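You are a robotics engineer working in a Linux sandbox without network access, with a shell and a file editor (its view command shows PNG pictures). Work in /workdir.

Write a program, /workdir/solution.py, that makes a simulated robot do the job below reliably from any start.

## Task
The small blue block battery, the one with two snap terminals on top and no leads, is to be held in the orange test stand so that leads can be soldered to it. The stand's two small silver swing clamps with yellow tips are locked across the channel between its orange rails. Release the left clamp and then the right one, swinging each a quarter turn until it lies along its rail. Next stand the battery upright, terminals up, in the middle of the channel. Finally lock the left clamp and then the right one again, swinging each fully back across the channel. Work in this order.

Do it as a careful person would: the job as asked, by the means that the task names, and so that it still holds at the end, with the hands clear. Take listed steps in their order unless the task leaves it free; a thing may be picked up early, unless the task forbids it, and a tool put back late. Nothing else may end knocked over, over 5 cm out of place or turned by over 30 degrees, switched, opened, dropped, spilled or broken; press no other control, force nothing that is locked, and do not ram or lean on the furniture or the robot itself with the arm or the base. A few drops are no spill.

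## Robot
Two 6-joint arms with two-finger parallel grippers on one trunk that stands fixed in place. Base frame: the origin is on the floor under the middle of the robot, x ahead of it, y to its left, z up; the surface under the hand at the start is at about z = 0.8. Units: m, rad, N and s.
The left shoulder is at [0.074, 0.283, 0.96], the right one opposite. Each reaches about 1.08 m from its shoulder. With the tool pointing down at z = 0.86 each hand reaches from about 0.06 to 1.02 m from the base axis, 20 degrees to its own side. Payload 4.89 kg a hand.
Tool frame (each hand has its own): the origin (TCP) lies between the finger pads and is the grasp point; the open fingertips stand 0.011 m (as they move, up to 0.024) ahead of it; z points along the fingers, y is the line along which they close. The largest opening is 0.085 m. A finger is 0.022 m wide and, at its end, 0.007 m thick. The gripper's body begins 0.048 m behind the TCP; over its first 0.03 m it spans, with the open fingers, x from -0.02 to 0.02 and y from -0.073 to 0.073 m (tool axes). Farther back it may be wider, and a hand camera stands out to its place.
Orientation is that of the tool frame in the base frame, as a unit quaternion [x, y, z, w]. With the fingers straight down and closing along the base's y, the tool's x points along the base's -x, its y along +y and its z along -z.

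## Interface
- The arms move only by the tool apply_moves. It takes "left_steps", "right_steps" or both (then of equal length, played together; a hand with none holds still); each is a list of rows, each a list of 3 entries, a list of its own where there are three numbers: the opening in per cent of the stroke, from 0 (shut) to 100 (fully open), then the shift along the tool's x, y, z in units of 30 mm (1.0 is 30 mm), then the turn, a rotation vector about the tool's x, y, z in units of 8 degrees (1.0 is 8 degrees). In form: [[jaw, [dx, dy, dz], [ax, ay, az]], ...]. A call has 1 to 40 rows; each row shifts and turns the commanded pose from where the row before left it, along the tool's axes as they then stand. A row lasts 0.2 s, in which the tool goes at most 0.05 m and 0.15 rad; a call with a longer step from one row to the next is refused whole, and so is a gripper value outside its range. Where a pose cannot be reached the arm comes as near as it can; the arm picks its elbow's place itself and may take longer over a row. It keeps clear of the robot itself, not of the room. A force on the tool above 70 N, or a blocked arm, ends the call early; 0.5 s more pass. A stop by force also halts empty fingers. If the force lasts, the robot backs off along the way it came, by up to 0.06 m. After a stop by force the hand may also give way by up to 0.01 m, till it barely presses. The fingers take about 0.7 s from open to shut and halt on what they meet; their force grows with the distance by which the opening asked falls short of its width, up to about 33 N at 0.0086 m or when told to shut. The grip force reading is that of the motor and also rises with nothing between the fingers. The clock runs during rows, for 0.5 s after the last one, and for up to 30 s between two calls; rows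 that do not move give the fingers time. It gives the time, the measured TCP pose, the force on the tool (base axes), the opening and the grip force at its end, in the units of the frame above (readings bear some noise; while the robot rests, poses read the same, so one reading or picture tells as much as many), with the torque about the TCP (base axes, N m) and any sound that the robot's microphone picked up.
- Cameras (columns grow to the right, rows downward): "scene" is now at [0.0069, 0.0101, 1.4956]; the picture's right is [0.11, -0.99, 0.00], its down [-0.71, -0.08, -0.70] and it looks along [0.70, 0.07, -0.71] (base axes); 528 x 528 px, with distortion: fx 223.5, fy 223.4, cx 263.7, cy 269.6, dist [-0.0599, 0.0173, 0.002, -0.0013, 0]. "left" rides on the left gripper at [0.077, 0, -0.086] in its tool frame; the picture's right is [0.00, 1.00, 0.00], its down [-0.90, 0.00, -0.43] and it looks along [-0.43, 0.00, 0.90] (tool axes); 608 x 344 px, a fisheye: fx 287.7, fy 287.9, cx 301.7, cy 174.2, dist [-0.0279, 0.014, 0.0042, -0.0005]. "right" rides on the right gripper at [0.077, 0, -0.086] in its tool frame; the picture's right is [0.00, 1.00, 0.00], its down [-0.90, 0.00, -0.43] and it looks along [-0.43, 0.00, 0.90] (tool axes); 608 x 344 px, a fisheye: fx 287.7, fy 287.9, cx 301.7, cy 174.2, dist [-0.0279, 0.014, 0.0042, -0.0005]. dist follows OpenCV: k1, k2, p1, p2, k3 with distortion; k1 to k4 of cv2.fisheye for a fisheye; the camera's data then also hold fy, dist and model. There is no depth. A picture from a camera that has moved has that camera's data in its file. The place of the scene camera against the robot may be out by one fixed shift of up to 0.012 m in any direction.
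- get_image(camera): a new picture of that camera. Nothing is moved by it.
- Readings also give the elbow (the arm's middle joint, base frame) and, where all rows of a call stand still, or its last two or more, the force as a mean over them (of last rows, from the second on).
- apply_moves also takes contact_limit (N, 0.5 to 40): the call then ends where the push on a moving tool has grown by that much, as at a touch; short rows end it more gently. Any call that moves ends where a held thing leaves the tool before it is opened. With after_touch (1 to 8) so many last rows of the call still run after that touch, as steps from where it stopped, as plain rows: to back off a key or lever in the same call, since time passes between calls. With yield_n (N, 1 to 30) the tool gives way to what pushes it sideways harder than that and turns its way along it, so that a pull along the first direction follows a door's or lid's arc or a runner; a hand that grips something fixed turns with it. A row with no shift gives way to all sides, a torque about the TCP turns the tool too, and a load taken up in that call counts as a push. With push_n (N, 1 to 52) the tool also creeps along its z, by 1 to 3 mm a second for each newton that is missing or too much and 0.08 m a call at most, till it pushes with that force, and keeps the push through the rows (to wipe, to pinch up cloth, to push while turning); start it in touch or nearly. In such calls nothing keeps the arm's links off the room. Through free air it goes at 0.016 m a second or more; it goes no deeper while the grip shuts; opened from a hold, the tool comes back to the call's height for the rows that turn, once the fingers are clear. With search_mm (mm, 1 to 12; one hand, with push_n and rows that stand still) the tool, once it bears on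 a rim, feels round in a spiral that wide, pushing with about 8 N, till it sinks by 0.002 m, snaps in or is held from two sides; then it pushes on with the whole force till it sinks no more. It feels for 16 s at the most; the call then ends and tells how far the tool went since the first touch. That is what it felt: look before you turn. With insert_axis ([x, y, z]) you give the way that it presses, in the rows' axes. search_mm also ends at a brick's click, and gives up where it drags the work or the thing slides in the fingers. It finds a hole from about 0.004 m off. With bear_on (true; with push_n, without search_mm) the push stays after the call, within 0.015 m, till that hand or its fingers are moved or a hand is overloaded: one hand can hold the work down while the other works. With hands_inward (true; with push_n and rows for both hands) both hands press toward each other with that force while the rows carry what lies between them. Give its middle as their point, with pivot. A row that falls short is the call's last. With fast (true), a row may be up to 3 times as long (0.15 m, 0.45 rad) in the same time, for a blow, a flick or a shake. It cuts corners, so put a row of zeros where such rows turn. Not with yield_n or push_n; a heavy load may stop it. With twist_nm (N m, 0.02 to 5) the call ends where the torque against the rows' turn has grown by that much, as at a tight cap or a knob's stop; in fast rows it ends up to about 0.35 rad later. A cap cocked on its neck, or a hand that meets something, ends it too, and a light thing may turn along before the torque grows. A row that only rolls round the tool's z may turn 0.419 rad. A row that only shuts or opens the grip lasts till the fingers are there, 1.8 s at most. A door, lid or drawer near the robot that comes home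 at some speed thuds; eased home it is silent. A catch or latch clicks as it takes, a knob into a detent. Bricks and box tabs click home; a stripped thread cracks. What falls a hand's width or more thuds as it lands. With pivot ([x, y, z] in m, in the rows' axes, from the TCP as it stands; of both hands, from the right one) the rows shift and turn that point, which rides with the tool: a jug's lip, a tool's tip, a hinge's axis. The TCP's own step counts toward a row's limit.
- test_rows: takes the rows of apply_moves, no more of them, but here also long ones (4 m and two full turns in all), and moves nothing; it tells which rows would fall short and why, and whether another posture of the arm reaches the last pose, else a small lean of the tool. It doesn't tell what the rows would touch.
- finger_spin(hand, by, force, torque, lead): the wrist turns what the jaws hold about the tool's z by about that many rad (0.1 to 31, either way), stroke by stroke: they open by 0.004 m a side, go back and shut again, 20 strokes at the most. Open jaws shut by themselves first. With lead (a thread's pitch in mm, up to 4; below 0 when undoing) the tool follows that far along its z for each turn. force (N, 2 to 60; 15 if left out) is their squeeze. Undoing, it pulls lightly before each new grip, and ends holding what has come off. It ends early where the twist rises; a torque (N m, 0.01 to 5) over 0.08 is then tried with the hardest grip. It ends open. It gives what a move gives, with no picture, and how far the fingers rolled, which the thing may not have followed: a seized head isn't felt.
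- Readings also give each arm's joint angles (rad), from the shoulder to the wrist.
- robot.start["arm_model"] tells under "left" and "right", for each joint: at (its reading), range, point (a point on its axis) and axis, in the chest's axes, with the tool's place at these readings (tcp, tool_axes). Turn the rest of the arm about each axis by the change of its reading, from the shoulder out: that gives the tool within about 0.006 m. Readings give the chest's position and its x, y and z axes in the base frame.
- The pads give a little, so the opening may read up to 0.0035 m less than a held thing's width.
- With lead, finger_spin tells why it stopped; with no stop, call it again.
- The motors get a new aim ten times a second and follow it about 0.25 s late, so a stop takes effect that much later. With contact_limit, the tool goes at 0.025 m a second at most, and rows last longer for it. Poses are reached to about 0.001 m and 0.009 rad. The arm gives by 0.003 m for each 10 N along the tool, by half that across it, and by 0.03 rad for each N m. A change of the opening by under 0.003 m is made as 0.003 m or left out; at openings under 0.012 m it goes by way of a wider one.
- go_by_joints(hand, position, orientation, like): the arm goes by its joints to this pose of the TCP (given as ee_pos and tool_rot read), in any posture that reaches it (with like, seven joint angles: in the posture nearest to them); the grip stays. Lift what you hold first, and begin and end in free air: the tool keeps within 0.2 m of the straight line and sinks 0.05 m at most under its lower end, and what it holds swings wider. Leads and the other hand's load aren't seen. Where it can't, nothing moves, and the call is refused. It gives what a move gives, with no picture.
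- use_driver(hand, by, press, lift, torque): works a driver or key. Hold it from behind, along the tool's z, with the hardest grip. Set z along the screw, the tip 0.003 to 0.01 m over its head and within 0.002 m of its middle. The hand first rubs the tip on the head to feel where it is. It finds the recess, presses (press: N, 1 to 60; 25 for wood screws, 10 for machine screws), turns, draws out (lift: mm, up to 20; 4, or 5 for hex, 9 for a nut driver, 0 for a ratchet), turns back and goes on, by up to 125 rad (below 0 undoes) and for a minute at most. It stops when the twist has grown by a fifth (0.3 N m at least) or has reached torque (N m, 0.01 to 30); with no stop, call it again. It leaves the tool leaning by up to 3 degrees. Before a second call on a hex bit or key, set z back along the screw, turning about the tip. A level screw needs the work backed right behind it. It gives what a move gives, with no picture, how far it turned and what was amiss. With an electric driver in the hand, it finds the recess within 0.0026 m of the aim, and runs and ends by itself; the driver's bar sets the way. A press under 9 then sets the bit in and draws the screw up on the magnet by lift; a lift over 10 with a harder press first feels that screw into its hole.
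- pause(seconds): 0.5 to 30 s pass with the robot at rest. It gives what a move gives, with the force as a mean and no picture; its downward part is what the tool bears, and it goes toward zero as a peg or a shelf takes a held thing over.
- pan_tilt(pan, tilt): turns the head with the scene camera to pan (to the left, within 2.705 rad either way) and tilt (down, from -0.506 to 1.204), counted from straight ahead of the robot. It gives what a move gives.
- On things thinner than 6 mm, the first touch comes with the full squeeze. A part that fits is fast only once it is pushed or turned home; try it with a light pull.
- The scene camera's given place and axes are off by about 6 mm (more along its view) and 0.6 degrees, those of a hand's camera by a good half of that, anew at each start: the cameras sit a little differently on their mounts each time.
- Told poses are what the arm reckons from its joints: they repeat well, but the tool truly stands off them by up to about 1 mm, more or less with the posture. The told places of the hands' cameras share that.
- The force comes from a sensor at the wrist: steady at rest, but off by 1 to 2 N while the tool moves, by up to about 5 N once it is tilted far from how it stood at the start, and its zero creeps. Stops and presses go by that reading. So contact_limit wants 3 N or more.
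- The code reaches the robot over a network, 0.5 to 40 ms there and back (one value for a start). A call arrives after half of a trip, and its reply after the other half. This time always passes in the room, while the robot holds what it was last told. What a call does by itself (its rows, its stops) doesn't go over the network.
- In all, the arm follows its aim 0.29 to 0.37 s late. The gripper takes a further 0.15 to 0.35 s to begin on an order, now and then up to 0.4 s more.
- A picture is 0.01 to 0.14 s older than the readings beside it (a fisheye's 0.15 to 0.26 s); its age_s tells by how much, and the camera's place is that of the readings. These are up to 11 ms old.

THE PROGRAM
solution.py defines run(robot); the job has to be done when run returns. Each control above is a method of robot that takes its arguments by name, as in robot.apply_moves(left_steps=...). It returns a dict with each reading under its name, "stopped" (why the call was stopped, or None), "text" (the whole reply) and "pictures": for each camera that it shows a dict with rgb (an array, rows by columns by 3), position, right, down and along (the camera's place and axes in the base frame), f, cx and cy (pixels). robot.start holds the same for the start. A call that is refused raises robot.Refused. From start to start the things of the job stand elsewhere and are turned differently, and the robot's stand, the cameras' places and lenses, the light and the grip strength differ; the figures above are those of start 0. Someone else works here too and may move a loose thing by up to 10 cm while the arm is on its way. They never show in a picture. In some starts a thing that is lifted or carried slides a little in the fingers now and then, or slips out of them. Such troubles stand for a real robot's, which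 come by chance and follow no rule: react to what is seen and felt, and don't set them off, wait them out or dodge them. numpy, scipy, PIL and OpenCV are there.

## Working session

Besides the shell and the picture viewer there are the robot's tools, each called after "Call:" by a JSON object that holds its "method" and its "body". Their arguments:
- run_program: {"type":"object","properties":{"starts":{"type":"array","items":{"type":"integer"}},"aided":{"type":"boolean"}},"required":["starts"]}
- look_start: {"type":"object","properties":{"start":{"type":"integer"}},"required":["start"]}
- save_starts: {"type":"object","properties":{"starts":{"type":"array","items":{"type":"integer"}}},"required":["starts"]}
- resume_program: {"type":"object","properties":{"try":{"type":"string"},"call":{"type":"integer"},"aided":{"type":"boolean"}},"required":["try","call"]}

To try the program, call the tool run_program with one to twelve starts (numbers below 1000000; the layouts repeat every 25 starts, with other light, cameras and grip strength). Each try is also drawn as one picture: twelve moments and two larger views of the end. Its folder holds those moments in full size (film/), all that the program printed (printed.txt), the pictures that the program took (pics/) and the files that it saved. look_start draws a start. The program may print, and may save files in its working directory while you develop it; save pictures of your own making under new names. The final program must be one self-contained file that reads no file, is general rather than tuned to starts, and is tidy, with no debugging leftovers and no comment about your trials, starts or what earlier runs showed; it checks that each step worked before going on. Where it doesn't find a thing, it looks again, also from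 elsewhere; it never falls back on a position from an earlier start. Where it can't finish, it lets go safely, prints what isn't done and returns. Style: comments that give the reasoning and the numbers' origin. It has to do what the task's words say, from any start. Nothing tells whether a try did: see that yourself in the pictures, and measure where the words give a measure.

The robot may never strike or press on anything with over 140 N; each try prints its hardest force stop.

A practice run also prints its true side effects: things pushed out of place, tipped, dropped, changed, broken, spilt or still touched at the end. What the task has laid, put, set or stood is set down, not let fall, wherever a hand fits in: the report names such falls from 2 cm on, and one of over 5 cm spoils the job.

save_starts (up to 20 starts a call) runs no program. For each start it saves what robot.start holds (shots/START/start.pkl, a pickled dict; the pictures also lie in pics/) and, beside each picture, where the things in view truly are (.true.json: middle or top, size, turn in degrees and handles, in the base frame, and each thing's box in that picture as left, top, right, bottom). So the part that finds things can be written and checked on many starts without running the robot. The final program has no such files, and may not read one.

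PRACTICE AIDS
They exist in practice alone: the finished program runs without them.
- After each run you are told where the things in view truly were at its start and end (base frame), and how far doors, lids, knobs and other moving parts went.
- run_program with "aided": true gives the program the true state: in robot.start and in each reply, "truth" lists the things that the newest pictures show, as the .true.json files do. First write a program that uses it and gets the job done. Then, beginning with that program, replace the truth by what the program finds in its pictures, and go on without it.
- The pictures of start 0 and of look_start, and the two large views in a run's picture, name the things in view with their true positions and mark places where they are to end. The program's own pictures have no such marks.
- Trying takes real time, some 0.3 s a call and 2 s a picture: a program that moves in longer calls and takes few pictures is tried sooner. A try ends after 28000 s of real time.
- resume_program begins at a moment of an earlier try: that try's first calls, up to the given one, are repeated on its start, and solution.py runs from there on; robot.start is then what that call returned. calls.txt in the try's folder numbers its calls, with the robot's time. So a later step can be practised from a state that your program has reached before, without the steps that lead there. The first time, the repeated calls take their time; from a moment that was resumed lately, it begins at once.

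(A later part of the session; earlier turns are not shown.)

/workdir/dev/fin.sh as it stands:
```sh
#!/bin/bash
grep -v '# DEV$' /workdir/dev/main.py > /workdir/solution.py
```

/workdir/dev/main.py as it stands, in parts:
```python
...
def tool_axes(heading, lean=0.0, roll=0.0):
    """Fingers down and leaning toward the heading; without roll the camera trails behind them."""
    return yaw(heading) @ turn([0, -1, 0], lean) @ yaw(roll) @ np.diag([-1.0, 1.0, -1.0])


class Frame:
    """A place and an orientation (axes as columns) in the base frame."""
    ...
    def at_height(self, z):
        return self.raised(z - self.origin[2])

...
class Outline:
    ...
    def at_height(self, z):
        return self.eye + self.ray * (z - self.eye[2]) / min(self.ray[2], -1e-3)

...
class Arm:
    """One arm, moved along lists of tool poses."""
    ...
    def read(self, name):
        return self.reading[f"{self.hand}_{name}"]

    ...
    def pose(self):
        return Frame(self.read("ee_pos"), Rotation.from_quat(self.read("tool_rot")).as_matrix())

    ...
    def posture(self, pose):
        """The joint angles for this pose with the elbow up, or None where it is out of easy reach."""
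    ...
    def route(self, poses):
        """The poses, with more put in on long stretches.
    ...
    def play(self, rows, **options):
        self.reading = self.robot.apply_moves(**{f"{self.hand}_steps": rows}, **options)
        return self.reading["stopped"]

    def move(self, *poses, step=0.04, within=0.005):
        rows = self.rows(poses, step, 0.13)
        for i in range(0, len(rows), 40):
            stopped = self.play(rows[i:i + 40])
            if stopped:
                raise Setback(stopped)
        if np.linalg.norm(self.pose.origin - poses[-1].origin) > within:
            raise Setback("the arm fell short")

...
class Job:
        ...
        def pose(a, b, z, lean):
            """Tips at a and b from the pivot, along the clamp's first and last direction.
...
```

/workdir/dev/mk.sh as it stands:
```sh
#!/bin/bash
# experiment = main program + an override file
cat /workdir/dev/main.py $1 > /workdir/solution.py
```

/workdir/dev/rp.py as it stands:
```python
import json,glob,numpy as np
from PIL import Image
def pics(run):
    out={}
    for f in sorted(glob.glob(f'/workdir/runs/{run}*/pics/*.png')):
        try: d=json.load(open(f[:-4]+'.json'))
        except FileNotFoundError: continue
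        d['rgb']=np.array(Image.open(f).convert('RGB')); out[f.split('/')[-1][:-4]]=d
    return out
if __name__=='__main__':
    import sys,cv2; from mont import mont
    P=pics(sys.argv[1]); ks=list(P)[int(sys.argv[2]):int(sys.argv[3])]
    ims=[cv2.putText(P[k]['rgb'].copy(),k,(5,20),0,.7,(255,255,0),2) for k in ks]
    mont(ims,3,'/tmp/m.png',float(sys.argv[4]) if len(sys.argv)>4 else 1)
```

Call:
{"method": "run_program", "body": {"starts": [215,216,217,219,220,222]}}

```text
start 215: the program ran to its end; ended at 186 s after 121 calls; force stops 0; side effects: none; picture: runs/025_start215/film.png
truly, at the start (base frame, m): left stand clamp middle [0.669, 0.061, 0.848], turned to 90.0 degrees (shut 0.0, open 90.0); right stand clamp middle [0.691, 0.018, 0.848], turned to 90.0 degrees (shut 0.0, open 90.0); block battery middle [0.436, -0.095, 0.824], turned -23.0 degrees; test stand channel top [0.68, 0.04, 0.84], turned -90.0 degrees; servo horn middle [0.501, 0.226, 0.84], turned to -31.0 degrees (shut -60.0, open 60.0); servo middle [0.495, 0.22, 0.819], turned -90.0 degrees; first brushless motor middle [0.563, -0.24, 0.817], turned -85.0 degrees; motor lead middle [0.558, -0.23, 0.814]; motor lead middle [0.554, -0.221, 0.812]; first motor bell middle [0.543, -0.241, 0.815], turned to -0.0 degrees (shut 0.0, open 360.0); motor lead middle [0.549, -0.218, 0.809]; supply power key middle [0.698, 0.297, 0.876], slid to -0.0 (shut 0.0, open 0.002); first motor phase b bullet plug middle [0.557, -0.167, 0.803], turned -42.0 degrees; voltage knob middle [0.693, 0.238, 0.864], turned to 0.0 degrees (shut 0.0, open 240.0); first motor phase c bullet plug middle [0.546, -0.193, 0.803], turned 76.0 degrees; first motor phase a bullet plug middle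 [0.547, -0.162, 0.803], turned -47.0 degrees
truly, at the end (base frame, m): left stand clamp middle [0.669, 0.061, 0.848], turned to 90.0 degrees (shut 0.0, open 90.0); right stand clamp middle [0.691, 0.018, 0.848], turned to 90.0 degrees (shut 0.0, open 90.0); block battery middle [0.68, 0.04, 0.864], turned -180.0 degrees; test stand channel top [0.68, 0.04, 0.84], turned -90.0 degrees; servo horn middle [0.501, 0.226, 0.84], turned to -31.0 degrees (shut -60.0, open 60.0); servo middle [0.495, 0.22, 0.819], turned -90.0 degrees; sponge middle [0.63, 0.46, 0.816]; supply power key middle [0.698, 0.297, 0.876], slid to -0.0 (shut 0.0, open 0.002)
truly, parts that move: left stand clamp turns from 0 (shut) to 90 (open) degrees: 90 at the start, -0 to 90 on the way, 90 at the end; right stand clamp turns from 0 (shut) to 90 (open) degrees: 90 at the start, -0 to 90 on the way, 90 at the end; servo horn turns from -60 (shut) to 60 (open) degrees: -31 at the start, -31 to -31 on the way, -31 at the end; first motor bell turns from 0 (shut) to 360 (open) degrees: -0 at the start, -0 to -0 on the way, -0 at the end; supply power key slides from 0 (shut) to 2 (open) mm: -0 at the start, -0 to -0 on the way, -0 at the end; voltage knob turns from 0 (shut) to 240 (open) degrees: 0 at the start, 0 to 0 on the way, 0 at the end; supply output key slides from 0 (shut) to 2 (open) mm: -0 at the start, -0 to -0 on the way, -0 at the end; throttle knob turns from 0 (shut) to 240 (open) degrees: 0 at the start, 0 to 0 on the way, 0 at the end
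Done: find the stand.
Done: release the left clamp.
Done: release the right clamp.
Done: stand the battery in the channel.
Done: lock the left clamp.
Done: lock the right clamp.
Done: see that the battery still stands.
The battery stands in the stand, both clamps locked.

start 216: the program ran to its end; ended at 175 s after 116 calls; force stops 0; side effects: none; picture: runs/025_start216/film.png
truly, at the start (base frame, m): left stand clamp middle [0.819, -0.039, 0.848], turned to 90.0 degrees (shut 0.0, open 90.0); right stand clamp middle [0.841, -0.082, 0.848], turned to 90.0 degrees (shut 0.0, open 90.0); block battery middle [0.535, -0.359, 0.824], turned 157.0 degrees; test stand channel top [0.83, -0.06, 0.84], turned -90.0 degrees; first motor bell middle [0.693, -0.341, 0.815], turned to -0.0 degrees (shut 0.0, open 360.0); second motor bell middle [0.698, -0.406, 0.815], turned to -0.5 degrees (shut 0.0, open 360.0); first brushless motor middle [0.713, -0.34, 0.817], turned -85.0 degrees; second brushless motor middle [0.717, -0.4, 0.816], turned -71.0 degrees; motor lead middle [0.708, -0.33, 0.814]; motor lead middle [0.704, -0.321, 0.812]; motor lead middle [0.699, -0.318, 0.809]; third motor bell middle [0.691, -0.464, 0.815], turned to -0.0 degrees (shut 0.0, open 360.0); third brushless motor middle [0.71, -0.462, 0.816], turned -85.0 degrees; motor lead middle [0.718, -0.416, 0.806]; motor lead middle [0.716, -0.421, 0.804]; motor lead middle [0.695, -0.476, 0.808]
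truly, at the end (base frame, m): left stand clamp middle [0.819, -0.039, 0.848], turned to 90.0 degrees (shut 0.0, open 90.0); right stand clamp middle [0.841, -0.082, 0.848], turned to 90.0 degrees (shut 0.0, open 90.0); block battery middle [0.83, -0.06, 0.864], turned 0.0 degrees; test stand channel top [0.83, -0.06, 0.84], turned -90.0 degrees
truly, parts that move: left stand clamp turns from 0 (shut) to 90 (open) degrees: 90 at the start, -0 to 90 on the way, 90 at the end; right stand clamp turns from 0 (shut) to 90 (open) degrees: 90 at the start, -0 to 90 on the way, 90 at the end; first motor bell turns from 0 (shut) to 360 (open) degrees: -0 at the start, -0 to -0 on the way, -0 at the end; second motor bell turns from 0 (shut) to 360 (open) degrees: -0.5 at the start, -0.5 to -0.5 on the way, -0.5 at the end; third motor bell turns from 0 (shut) to 360 (open) degrees: -0 at the start, -0 to -0 on the way, -0 at the end; tachometer power key slides from 0 (shut) to 2 (open) mm: -0 at the start, -0 to -0 on the way, -0 at the end; voltage knob turns from 0 (shut) to 240 (open) degrees: 0 at the start, 0 to 0 on the way, 0 at the end; throttle knob turns from 0 (shut) to 240 (open) degrees: 0 at the start, 0 to 0 on the way, 0 at the end
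Done: find the stand.
Done: release the left clamp.
Done: release the right clamp.
Done: stand the battery in the channel.
Done: lock the left clamp.
Done: lock the right clamp.
Done: see that the battery still stands.
The battery stands in the stand, both clamps locked.

start 217: the program ran to its end; ended at 169 s after 115 calls; force stops 0; side effects: none; picture: runs/025_start217/film.png
truly, at the start (base frame, m): left stand clamp middle [0.719, 0.061, 0.848], turned to 90.0 degrees (shut 0.0, open 90.0); right stand clamp middle [0.741, 0.018, 0.848], turned to 90.0 degrees (shut 0.0, open 90.0); block battery middle [0.279, -0.069, 0.824], turned 45.0 degrees; test stand channel top [0.73, 0.04, 0.84], turned -90.0 degrees; first motor bell middle [0.593, -0.241, 0.815], turned to -0.0 degrees (shut 0.0, open 360.0); servo horn middle [0.551, 0.226, 0.84], turned to -31.0 degrees (shut -60.0, open 60.0); motor lead middle [0.608, -0.23, 0.814]; first brushless motor middle [0.613, -0.24, 0.817], turned -85.0 degrees; motor lead middle [0.604, -0.221, 0.812]; motor lead middle [0.599, -0.218, 0.809]; second motor bell middle [0.598, -0.306, 0.815], turned to -0.5 degrees (shut 0.0, open 360.0); second brushless motor middle [0.617, -0.3, 0.816], turned -71.0 degrees; servo middle [0.545, 0.22, 0.819], turned -90.0 degrees; motor lead middle [0.618, -0.316, 0.806]; motor lead middle [0.616, -0.321, 0.804]; third motor bell middle [0.591, -0.364, 0.815], turned to -0.0 degrees (shut 0.0, open 360.0)
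truly, at the end (base frame, m): left stand clamp middle [0.719, 0.061, 0.848], turned to 90.0 degrees (shut 0.0, open 90.0); right stand clamp middle [0.741, 0.018, 0.848], turned to 90.0 degrees (shut 0.0, open 90.0); block battery middle [0.729, 0.04, 0.864], turned -1.0 degrees; test stand channel top [0.73, 0.04, 0.84], turned -90.0 degrees; servo horn middle [0.551, 0.226, 0.84], turned to -31.0 degrees (shut -60.0, open 60.0); servo middle [0.545, 0.22, 0.819], turned -90.0 degrees
truly, parts that move: left stand clamp turns from 0 (shut) to 90 (open) degrees: 90 at the start, -0 to 90 on the way, 90 at the end; right stand clamp turns from 0 (shut) to 90 (open) degrees: 90 at the start, -0 to 90 on the way, 90 at the end; first motor bell turns from 0 (shut) to 360 (open) degrees: -0 at the start, -0 to -0 on the way, -0 at the end; servo horn turns from -60 (shut) to 60 (open) degrees: -31 at the start, -31 to -31 on the way, -31 at the end; second motor bell turns from 0 (shut) to 360 (open) degrees: -0.5 at the start, -0.5 to -0.5 on the way, -0.5 at the end; third motor bell turns from 0 (shut) to 360 (open) degrees: -0 at the start, -0 to -0 on the way, -0 at the end; voltage knob turns from 0 (shut) to 240 (open) degrees: 0 at the start, 0 to 0 on the way, 0 at the end; supply power key slides from 0 (shut) to 2 (open) mm: -0 at the start, -0 to -0 on the way, -0 at the end
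Done: find the stand.
Done: release the left clamp.
Done: release the right clamp.
Done: stand the battery in the channel.
Done: lock the left clamp.
Done: lock the right clamp.
Done: see that the battery still stands.
The battery stands in the stand, both clamps locked.

start 219: the program ran to its end; ended at 182 s after 118 calls; force stops 0; side effects: none; picture: runs/025_start219/film.png
truly, at the start (base frame, m): right stand clamp middle [0.941, 0.118, 0.848], turned to 90.0 degrees (shut 0.0, open 90.0); block battery middle [0.463, -0.004, 0.824], turned 141.0 degrees; test stand channel top [0.93, 0.14, 0.84], turned -90.0 degrees; first motor bell middle [0.793, -0.142, 0.815], turned to -0.0 degrees (shut 0.0, open 360.0); servo horn middle [0.751, 0.326, 0.84], turned to -31.0 degrees (shut -60.0, open 60.0); motor lead middle [0.799, -0.118, 0.809]; motor lead middle [0.804, -0.121, 0.812]; first brushless motor middle [0.813, -0.14, 0.817], turned -85.0 degrees; second motor bell middle [0.798, -0.206, 0.815], turned to -0.5 degrees (shut 0.0, open 360.0); servo middle [0.745, 0.32, 0.819], turned -90.0 degrees; second brushless motor middle [0.817, -0.2, 0.816], turned -71.0 degrees; tester power key middle [0.747, 0.086, 0.823], slid to -0.0 (shut 0.0, open 0.002); third motor phase a bullet plug middle [0.75, -0.285, 0.803], turned 82.0 degrees; third motor bell middle [0.791, -0.264, 0.815], turned to -0.0 degrees (shut 0.0, open 360.0); third motor phase b bullet plug middle [0.754, -0.301, 0.805], turned 93.0 degrees; third brushless motor middle [0.81, -0.262, 0.816], turned -85.0 degrees
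truly, at the end (base frame, m): left stand clamp middle [0.919, 0.161, 0.848], turned to 90.0 degrees (shut 0.0, open 90.0); right stand clamp middle [0.941, 0.118, 0.848], turned to 90.0 degrees (shut 0.0, open 90.0); block battery middle [0.93, 0.14, 0.864], turned -180.0 degrees; test stand channel top [0.93, 0.14, 0.84], turned -90.0 degrees
truly, parts that move: right stand clamp turns from 0 (shut) to 90 (open) degrees: 90 at the start, -0 to 90 on the way, 90 at the end; first motor bell turns from 0 (shut) to 360 (open) degrees: -0 at the start, -0 to -0 on the way, -0 at the end; servo horn turns from -60 (shut) to 60 (open) degrees: -31 at the start, -31 to -31 on the way, -31 at the end; second motor bell turns from 0 (shut) to 360 (open) degrees: -0.5 at the start, -0.5 to -0.5 on the way, -0.5 at the end; tester power key slides from 0 (shut) to 2 (open) mm: -0 at the start, -0 to -0 on the way, -0 at the end; third motor bell turns from 0 (shut) to 360 (open) degrees: -0 at the start, -0 to -0 on the way, -0 at the end; throttle knob turns from 0 (shut) to 240 (open) degrees: 0 at the start, 0 to 0 on the way, 0 at the end; voltage knob turns from 0 (shut) to 240 (open) degrees: 0 at the start, 0 to 0 on the way, 0 at the end
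Done: find the stand.
Done: release the left clamp.
Done: release the right clamp.
Done: stand the battery in the channel.
Done: lock the left clamp.
Done: lock the right clamp.
Done: see that the battery still stands.
The battery stands in the stand, both clamps locked.

start 220: the program ran to its end; ended at 184 s after 120 calls; force stops 0; side effects: none; picture: runs/025_start220/film.png
truly, at the start (base frame, m): block battery middle [0.589, 0.189, 0.824], turned -26.0 degrees; test stand channel top [0.98, 0.09, 0.84], turned -90.0 degrees; first motor bell middle [0.843, -0.192, 0.815], turned to -0.0 degrees (shut 0.0, open 360.0); motor lead middle [0.849, -0.168, 0.809]; motor lead middle [0.854, -0.171, 0.812]; tester power key middle [0.797, 0.036, 0.823], slid to -0.0 (shut 0.0, open 0.002); first brushless motor middle [0.863, -0.19, 0.817], turned -85.0 degrees; second motor bell middle [0.848, -0.256, 0.815], turned to -0.5 degrees (shut 0.0, open 360.0); second brushless motor middle [0.867, -0.25, 0.816], turned -71.0 degrees; throttle knob middle [0.817, 0.073, 0.829], turned to 0.0 degrees (shut 0.0, open 240.0); servo tester middle [0.81, 0.06, 0.815], turned -90.0 degrees; third motor bell middle [0.841, -0.314, 0.815], turned to -0.0 degrees (shut 0.0, open 360.0); servo horn middle [0.801, 0.276, 0.84], turned to -31.0 degrees (shut -60.0, open 60.0); third brushless motor middle [0.86, -0.312, 0.816], turned -85.0 degrees; servo middle [0.795, 0.27, 0.819], turned -90.0 degrees; fourth motor bell middle [0.851, -0.354, 0.814], turned to 0.1 degrees (shut 0.0, open 360.0)
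truly, at the end (base frame, m): left stand clamp middle [0.969, 0.111, 0.848], turned to 90.0 degrees (shut 0.0, open 90.0); right stand clamp middle [0.991, 0.068, 0.848], turned to 90.0 degrees (shut 0.0, open 90.0); block battery middle [0.979, 0.09, 0.864], turned 179.0 degrees; test stand channel top [0.98, 0.09, 0.84], turned -90.0 degrees
truly, parts that move: first motor bell turns from 0 (shut) to 360 (open) degrees: -0 at the start, -0 to -0 on the way, -0 at the end; tester power key slides from 0 (shut) to 2 (open) mm: -0 at the start, -0 to -0 on the way, -0 at the end; second motor bell turns from 0 (shut) to 360 (open) degrees: -0.5 at the start, -0.5 to -0.5 on the way, -0.5 at the end; throttle knob turns from 0 (shut) to 240 (open) degrees: 0 at the start, 0 to 0 on the way, 0 at the end; third motor bell turns from 0 (shut) to 360 (open) degrees: -0 at the start, -0 to -0 on the way, -0 at the end; servo horn turns from -60 (shut) to 60 (open) degrees: -31 at the start, -31 to -31 on the way, -31 at the end; fourth motor bell turns from 0 (shut) to 360 (open) degrees: 0.1 at the start, 0.1 to 0.1 on the way, 0.1 at the end; voltage knob turns from 0 (shut) to 240 (open) degrees: 0 at the start, 0 to 0 on the way, 0 at the end
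Done: find the stand.
Done: release the left clamp.
Done: release the right clamp.
Done: stand the battery in the channel.
Done: lock the left clamp.
Done: lock the right clamp.
Done: see that the battery still stands.
The hand could not be drawn back: the arm fell short.
The battery stands in the stand, both clamps locked.

start 222: the program ran to its end; ended at 224 s after 146 calls; force stops 0; side effects: none; picture: runs/025_start222/film.png
truly, at the start (base frame, m): left stand clamp middle [0.869, 0.111, 0.848], turned to 90.0 degrees (shut 0.0, open 90.0); right stand clamp middle [0.891, 0.068, 0.848], turned to 90.0 degrees (shut 0.0, open 90.0); block battery middle [0.442, 0.095, 0.824], turned 136.0 degrees; test stand channel top [0.88, 0.09, 0.84], turned -90.0 degrees; first motor bell middle [0.743, -0.191, 0.815], turned to -0.0 degrees (shut 0.0, open 360.0); second motor bell middle [0.748, -0.256, 0.815], turned to -0.5 degrees (shut 0.0, open 360.0); first brushless motor middle [0.763, -0.19, 0.817], turned -85.0 degrees; second brushless motor middle [0.767, -0.25, 0.816], turned -71.0 degrees; motor lead middle [0.754, -0.171, 0.812]; motor lead middle [0.749, -0.168, 0.809]; third motor bell middle [0.741, -0.314, 0.815], turned to -0.0 degrees (shut 0.0, open 360.0); third brushless motor middle [0.76, -0.312, 0.816], turned -85.0 degrees; third motor phase b bullet plug middle [0.704, -0.351, 0.805], turned 93.0 degrees; motor lead middle [0.745, -0.326, 0.808]; motor lead middle [0.743, -0.32, 0.804]; fourth motor bell middle [0.751, -0.354, 0.814], turned to 0.1 degrees (shut 0.0, open 360.0)
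truly, at the end (base frame, m): left stand clamp middle [0.869, 0.111, 0.848], turned to 90.0 degrees (shut 0.0, open 90.0); right stand clamp middle [0.891, 0.068, 0.848], turned to 90.0 degrees (shut 0.0, open 90.0); block battery middle [0.879, 0.089, 0.864], turned 0.0 degrees; test stand channel top [0.88, 0.09, 0.84], turned -90.0 degrees
truly, parts that move: left stand clamp turns from 0 (shut) to 90 (open) degrees: 90 at the start, -0 to 90 on the way, 90 at the end; right stand clamp turns from 0 (shut) to 90 (open) degrees: 90 at the start, -0 to 90 on the way, 90 at the end; first motor bell turns from 0 (shut) to 360 (open) degrees: -0 at the start, -0 to -0 on the way, -0 at the end; second motor bell turns from 0 (shut) to 360 (open) degrees: -0.5 at the start, -0.5 to -0.5 on the way, -0.5 at the end; third motor bell turns from 0 (shut) to 360 (open) degrees: -0 at the start, -0 to -0 on the way, -0 at the end; fourth motor bell turns from 0 (shut) to 360 (open) degrees: 0.1 at the start, 0.1 to 0.1 on the way, 0.1 at the end; servo horn turns from -60 (shut) to 60 (open) degrees: -31 at the start, -31 to -31 on the way, -31 at the end; throttle knob turns from 0 (shut) to 240 (open) degrees: 0 at the start, 0 to 0 on the way, 0 at the end
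Done: find the stand.
Done: release the left clamp.
Done: release the right clamp.
Setback (stand the battery in the channel): stopped in row 7 (left hand): the held thing left the tool; the commanded pose is now the measured one.
Done: stand the battery in the channel.
Done: lock the left clamp.
Done: lock the right clamp.
Done: see that the battery still stands.
The battery stands in the stand, both clamps locked.
```

View /workdir/runs/025_start220/film.png

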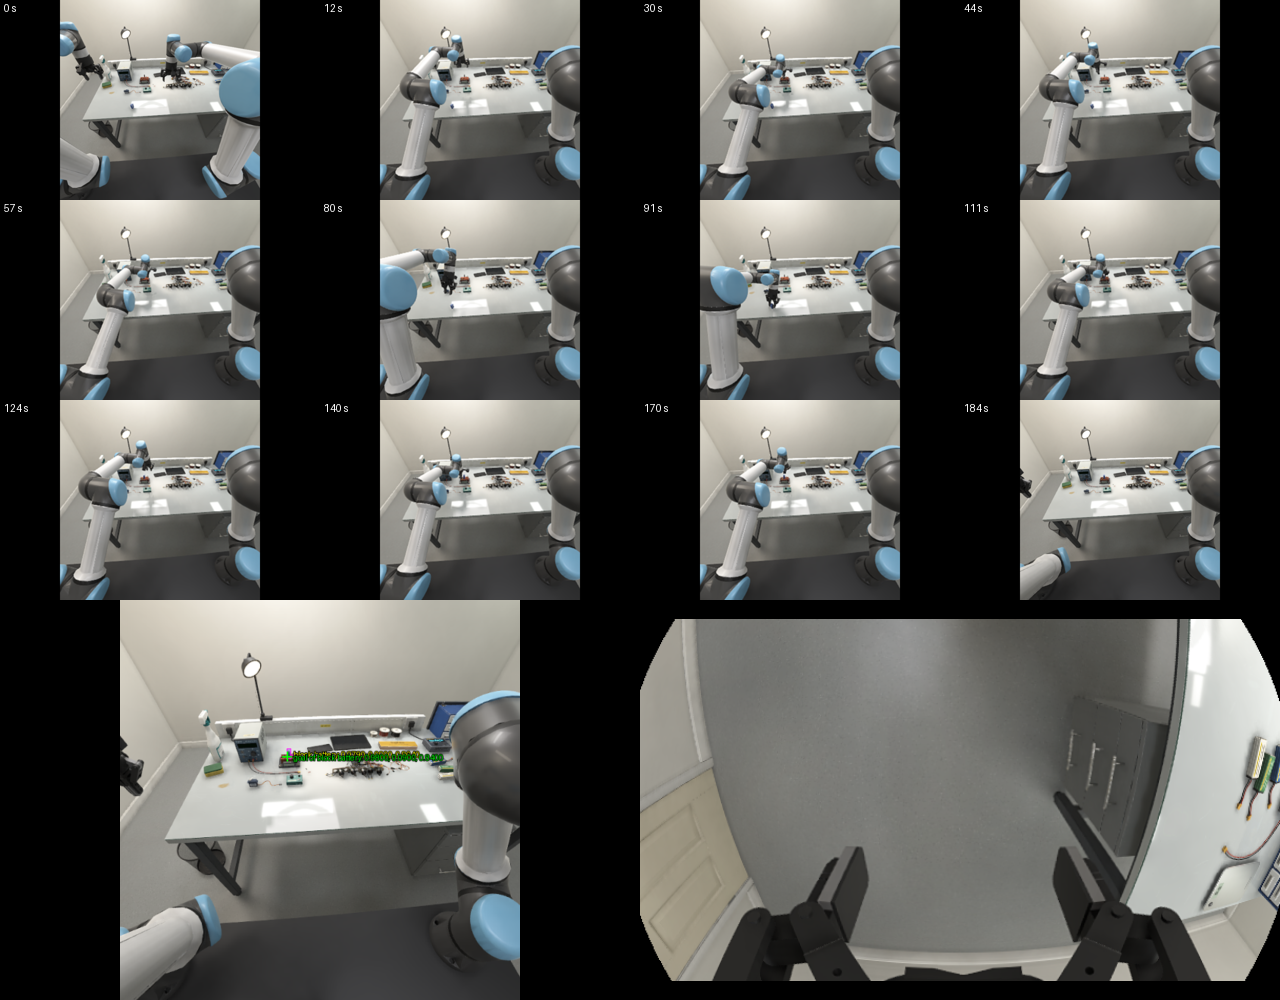

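```bash
cd /workdir; tail -22 runs/025_start220/calls.txt; ls runs/025_start220/pics | grep png | tail -4; cat runs/025_start220/pics/$(ls runs/025_start220/pics | grep json | tail -1)
```

```text
99 152.7 s apply_moves
100 155.0 s apply_moves
101 159.0 s apply_moves
102 164.2 s apply_moves
103 166.4 s apply_moves
104 166.6 s test_rows
105 170.2 s apply_moves
106 171.2 s pause
107 171.3 s get_image
108 171.5 s test_rows
109 173.1 s apply_moves
110 174.1 s pause
111 174.1 s get_image
112 174.5 s test_rows
113 175.9 s apply_moves
114 177.0 s pause
115 177.0 s get_image
116 177.1 s test_rows
117 178.6 s apply_moves
118 179.6 s pause
119 179.6 s get_image
120 184.5 s apply_moves
131_left.png
135_left.png
139_left.png
144_left.png
{"position": [0.8206, 0.0616, 1.0381], "right": [0.3369, 0.9416, 0.0028], "down": [0.6129, -0.2216, 0.7584], "along": [0.7147, -0.2538, -0.6518], "f": 287.7, "cx": 301.7, "cy": 174.2, "fy": 287.9, "dist": [-0.0279, 0.014, 0.0042, -0.0005], "model": "fisheye", "age_s": 0.197}
```

```bash
cd /workdir/dev; cat > ovpark.py <<'E'


def run(robot):
    arm = Arm(robot, "left")
    print(arm.pose.origin, arm.read("joint angles"))
    goal = Frame(arm.shoulder + [0.33, 0, 0], tool_axes(0)).at_height(1.18)
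    for p in arm.route([goal]): print(np.round(p.origin, 3), np.round(arm.posture(p), 2) if arm.posture(p) is not None else None)
    rows = arm.rows([goal], 0.04, 0.13)
    print(len(rows), robot.test_rows(left_steps=rows))
    arm.play(rows)
    print(arm.reading["text"], goal.origin)
    print(robot.pause(seconds=0.5)["text"])
E
./mk.sh ovpark.py
```

```text
(no output)
```

Call:
{"method": "resume_program", "body": {"try": "025_start220", "call": 119, "aided": true}}

```text
start 220: the program ran to its end; ended at 185 s after 3 calls; force stops 0; side effects: none; picture: runs/026_start220/film.png
truly, at the start (base frame, m): block battery middle [0.589, 0.189, 0.824], turned -26.0 degrees; test stand channel top [0.98, 0.09, 0.84], turned -90.0 degrees; first motor bell middle [0.843, -0.192, 0.815], turned to -0.0 degrees (shut 0.0, open 360.0); motor lead middle [0.849, -0.168, 0.809]; motor lead middle [0.854, -0.171, 0.812]; tester power key middle [0.797, 0.036, 0.823], slid to -0.0 (shut 0.0, open 0.002); first brushless motor middle [0.863, -0.19, 0.817], turned -85.0 degrees; second motor bell middle [0.848, -0.256, 0.815], turned to -0.5 degrees (shut 0.0, open 360.0); second brushless motor middle [0.867, -0.25, 0.816], turned -71.0 degrees; throttle knob middle [0.817, 0.073, 0.829], turned to 0.0 degrees (shut 0.0, open 240.0); servo tester middle [0.81, 0.06, 0.815], turned -90.0 degrees; third motor bell middle [0.841, -0.314, 0.815], turned to -0.0 degrees (shut 0.0, open 360.0); servo horn middle [0.801, 0.276, 0.84], turned to -31.0 degrees (shut -60.0, open 60.0); third brushless motor middle [0.86, -0.312, 0.816], turned -85.0 degrees; servo middle [0.795, 0.27, 0.819], turned -90.0 degrees; fourth motor bell middle [0.851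, -0.354, 0.814], turned to 0.1 degrees (shut 0.0, open 360.0)
truly, at the end (base frame, m): left stand clamp middle [0.969, 0.111, 0.848], turned to 90.0 degrees (shut 0.0, open 90.0); right stand clamp middle [0.991, 0.068, 0.848], turned to 90.0 degrees (shut 0.0, open 90.0); block battery middle [0.979, 0.09, 0.864], turned 179.0 degrees; test stand channel top [0.98, 0.09, 0.84], turned -90.0 degrees
truly, parts that move: first motor bell turns from 0 (shut) to 360 (open) degrees: -0 at the start, -0 to -0 on the way, -0 at the end; tester power key slides from 0 (shut) to 2 (open) mm: -0 at the start, -0 to -0 on the way, -0 at the end; second motor bell turns from 0 (shut) to 360 (open) degrees: -0.5 at the start, -0.5 to -0.5 on the way, -0.5 at the end; throttle knob turns from 0 (shut) to 240 (open) degrees: 0 at the start, 0 to 0 on the way, 0 at the end; third motor bell turns from 0 (shut) to 360 (open) degrees: -0 at the start, -0 to -0 on the way, -0 at the end; servo horn turns from -60 (shut) to 60 (open) degrees: -31 at the start, -31 to -31 on the way, -31 at the end; fourth motor bell turns from 0 (shut) to 360 (open) degrees: 0.1 at the start, 0.1 to 0.1 on the way, 0.1 at the end; voltage knob turns from 0 (shut) to 240 (open) degrees: 0 at the start, 0 to 0 on the way, 0 at the end
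'centre': [0.857, -0.117, 0.803], 'size': [0.006, 0.005, 0.02], 'yaw': -42.0, 'tilt': 90, 'foot_top_z': [0.8, 0.805]}, {'name': 'first motor phase a bullet plug', 'centre': [0.847, -0.112, 0.803], 'size': [0.006, 0.005, 0.02], 'yaw': -47.0, 'tilt': 90, 'foot_top_z': [0.8, 0.805]}, {'name': 'supply lead', 'centre': [0.907, 0.193, 0.805], 'corners': [[0.984, 0.298, 0.822], [0.95, 0.292, 0.816], [0.886, 0.048, 0.804], [0.886, 0.048, 0.804]], 'top_z': 0.822}, {'name': 'servo plug', 'centre': [0.79, 0.133, 0.801], 'size': [0.008, 0.003, 0.014], 'yaw': 180.0, 'tilt': 90, 'foot_top_z': [0.8, 0.803]}, {'name': 'supply lead', 'centre': [0.901, 0.206, 0.805], 'corners': [[0.984, 0.321, 0.822], [0.945, 0.314, 0.815], [0.878, 0.048, 0.804], [0.878, 0.048, 0.804]], 'top_z': 0.822}], 'pictures': {}}
clock: 184.3
left_ee_pos: [0.3894, 0.4211, 1.1758]
left_tool_rot: [0.001, 1.0, -0.003, 0.005]
left_ft_force: [0.6, -0.5, 0.0]
left_wrist_torque: [0.09, 0.1, 0.01]
left_gripper_width: 0.085
left_finger_force: 0.0
left_joint angles: [-0.429, -0.456, 0.0, 1.833, 1.384, 1.562, -0.431]
left_elbow: [-0.1068, 0.3361, 1.3421]
right_ee_pos: [0.0604, -0.7493, 1.18]
right_tool_rot: [0.707, 0.707, 0.0, 0.0]
right_ft_force: [0.9, -0.1, 0.7]
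right_wrist_torque: [0.03, 0.14, -0.01]
right_gripper_width: 0.085
right_finger_force: 0.1
right_joint angles: [-1.99, -0.447, 0.0, 1.815, 1.368, 1.571, -0.419]
right_elbow: [0.141, -0.2548, 1.3432]
left joints allow a turn about the tool's z of: [2.618, -3.491]
chest position: [-0.0, 0.0001, 0.96]
chest axes: [[1.0, 0.0001, -0.0001], [-0.0001, 1.0, -0.0001], [0.0001, 0.0001, 1.0]]
head pan, tilt: [-0.086, 0.833] [0.39 0.42 1.18]
clock: 185.3
left_ee_pos: [0.3894, 0.4209, 1.1756]
left_tool_rot: [0.001, 1.0, -0.003, 0.004]
left_ft_force: [0.8, -0.3, 0.2]
left_mean force: [0.76, -0.32, 0.37]
left_wrist_torque: [0.06, 0.12, 0.01]
left_gripper_width: 0.085
left_finger_force: 0.0
left_joint angles: [-0.428, -0.452, 0.0, 1.831, 1.382, 1.564, -0.429]
left_elbow: [-0.1061, 0.3371, 1.342]
right_ee_pos: [0.0603, -0.7494, 1.1799]
right_tool_rot: [0.707, 0.707, 0.0, 0.0]
right_ft_force: [0.6, -0.3, 0.5]
right_mean force: [0.63, -0.09, 0.38]
right_wrist_torque: [0.06, 0.1, -0.01]
right_gripper_width: 0.085
right_finger_force: 0.1
right_joint angles: [-1.99, -0.447, 0.0, 1.815, 1.368, 1.571, -0.419]
right_elbow: [0.141, -0.2548, 1.3432]
chest position: [-0.0, 0.0, 0.96]
chest axes: [[1.0, 0.0, 0.0], [0.0, 1.0, 0.0], [0.0, 0.0, 1.0]]
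head pan, tilt: [-0.086, 0.833]
```

```bash
cd /workdir; cut -c1-420 runs/026_start220/printed.txt | head -16; grep -n "ee_pos" runs/026_start220/printed.txt | cut -c1-100
```

```text
[0.9192 0.0266 0.9901] [0.281, 0.984, 0.0, 0.648, 2.047, 1.546, -0.058]
[0.813 0.246 1.053] [ 0.05  0.52  1.22  2.02  1.55 -0.18]
[0.611 0.385 1.117] [-0.19  0.03  1.65  1.82  1.56 -0.3 ]
[0.39 0.42 1.18] [-0.42 -0.44  1.81  1.37  1.57 -0.42]
20 {'stopped': None, 'text': 'every row is in reach', 'every row is in reach': '', 'truth': [{'name': 'left stand clamp', 'centre': [0.969, 0.111, 0.848], 'handles': [[0.975, 0.111, 0.853]], 'moves': 'turns', 'axis': [0.0, 0.0, -1.0], 'pivot': [0.959, 0.111, 0.844], 'now': 90.0, 'shut_open': [0.0, 90.0]}, {'name': 'right stand clamp', 'centre': [0.991, 0.068, 0.848], 'handles': [[0.985, 0.068, 0.853]], 'moves': 'turn
clock: 184.3
left_ee_pos: [0.3894, 0.4211, 1.1758]
left_tool_rot: [0.001, 1.0, -0.003, 0.005]
left_ft_force: [0.6, -0.5, 0.0]
left_wrist_torque: [0.09, 0.1, 0.01]
left_gripper_width: 0.085
left_finger_force: 0.0
left_joint angles: [-0.429, -0.456, 0.0, 1.833, 1.384, 1.562, -0.431]
left_elbow: [-0.1068, 0.3361, 1.3421]
right_ee_pos: [0.0604, -0.7493, 1.18]
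right_tool_rot: [0.707, 0.707, 0.0, 0.0]
7:left_ee_pos: [0.3894, 0.4211, 1.1758]
15:right_ee_pos: [0.0604, -0.7493, 1.18]
28:left_ee_pos: [0.3894, 0.4209, 1.1756]
37:right_ee_pos: [0.0603, -0.7494, 1.1799]
```

```bash
cd /workdir/dev; python - <<'E'
s=open('main.py').read()
def rep(a,b):
    global s
    assert s.count(a)==1,(s.count(a),a)
    s=s.replace(a,b)
rep("""        rows = self.rows(poses, step, 0.13)
        for i in range(0, len(rows), 40):
            stopped = self.play(rows[i:i + 40])
""","""        # Rows go along the commanded axes, which may be 0.009 rad off the measured ones that they were made for.
        within += 0.01 * np.linalg.norm(poses[-1].origin - self.pose.origin)
        rows = self.rows(poses, step, 0.13)
        for i in range(0, len(rows), 40):
            stopped = self.play(rows[i:i + 40])
""")
open('main.py','w').write(s)
E
./fin.sh; python rp.py 025_start222 8 26 0.62
```

```text
(no output)
```

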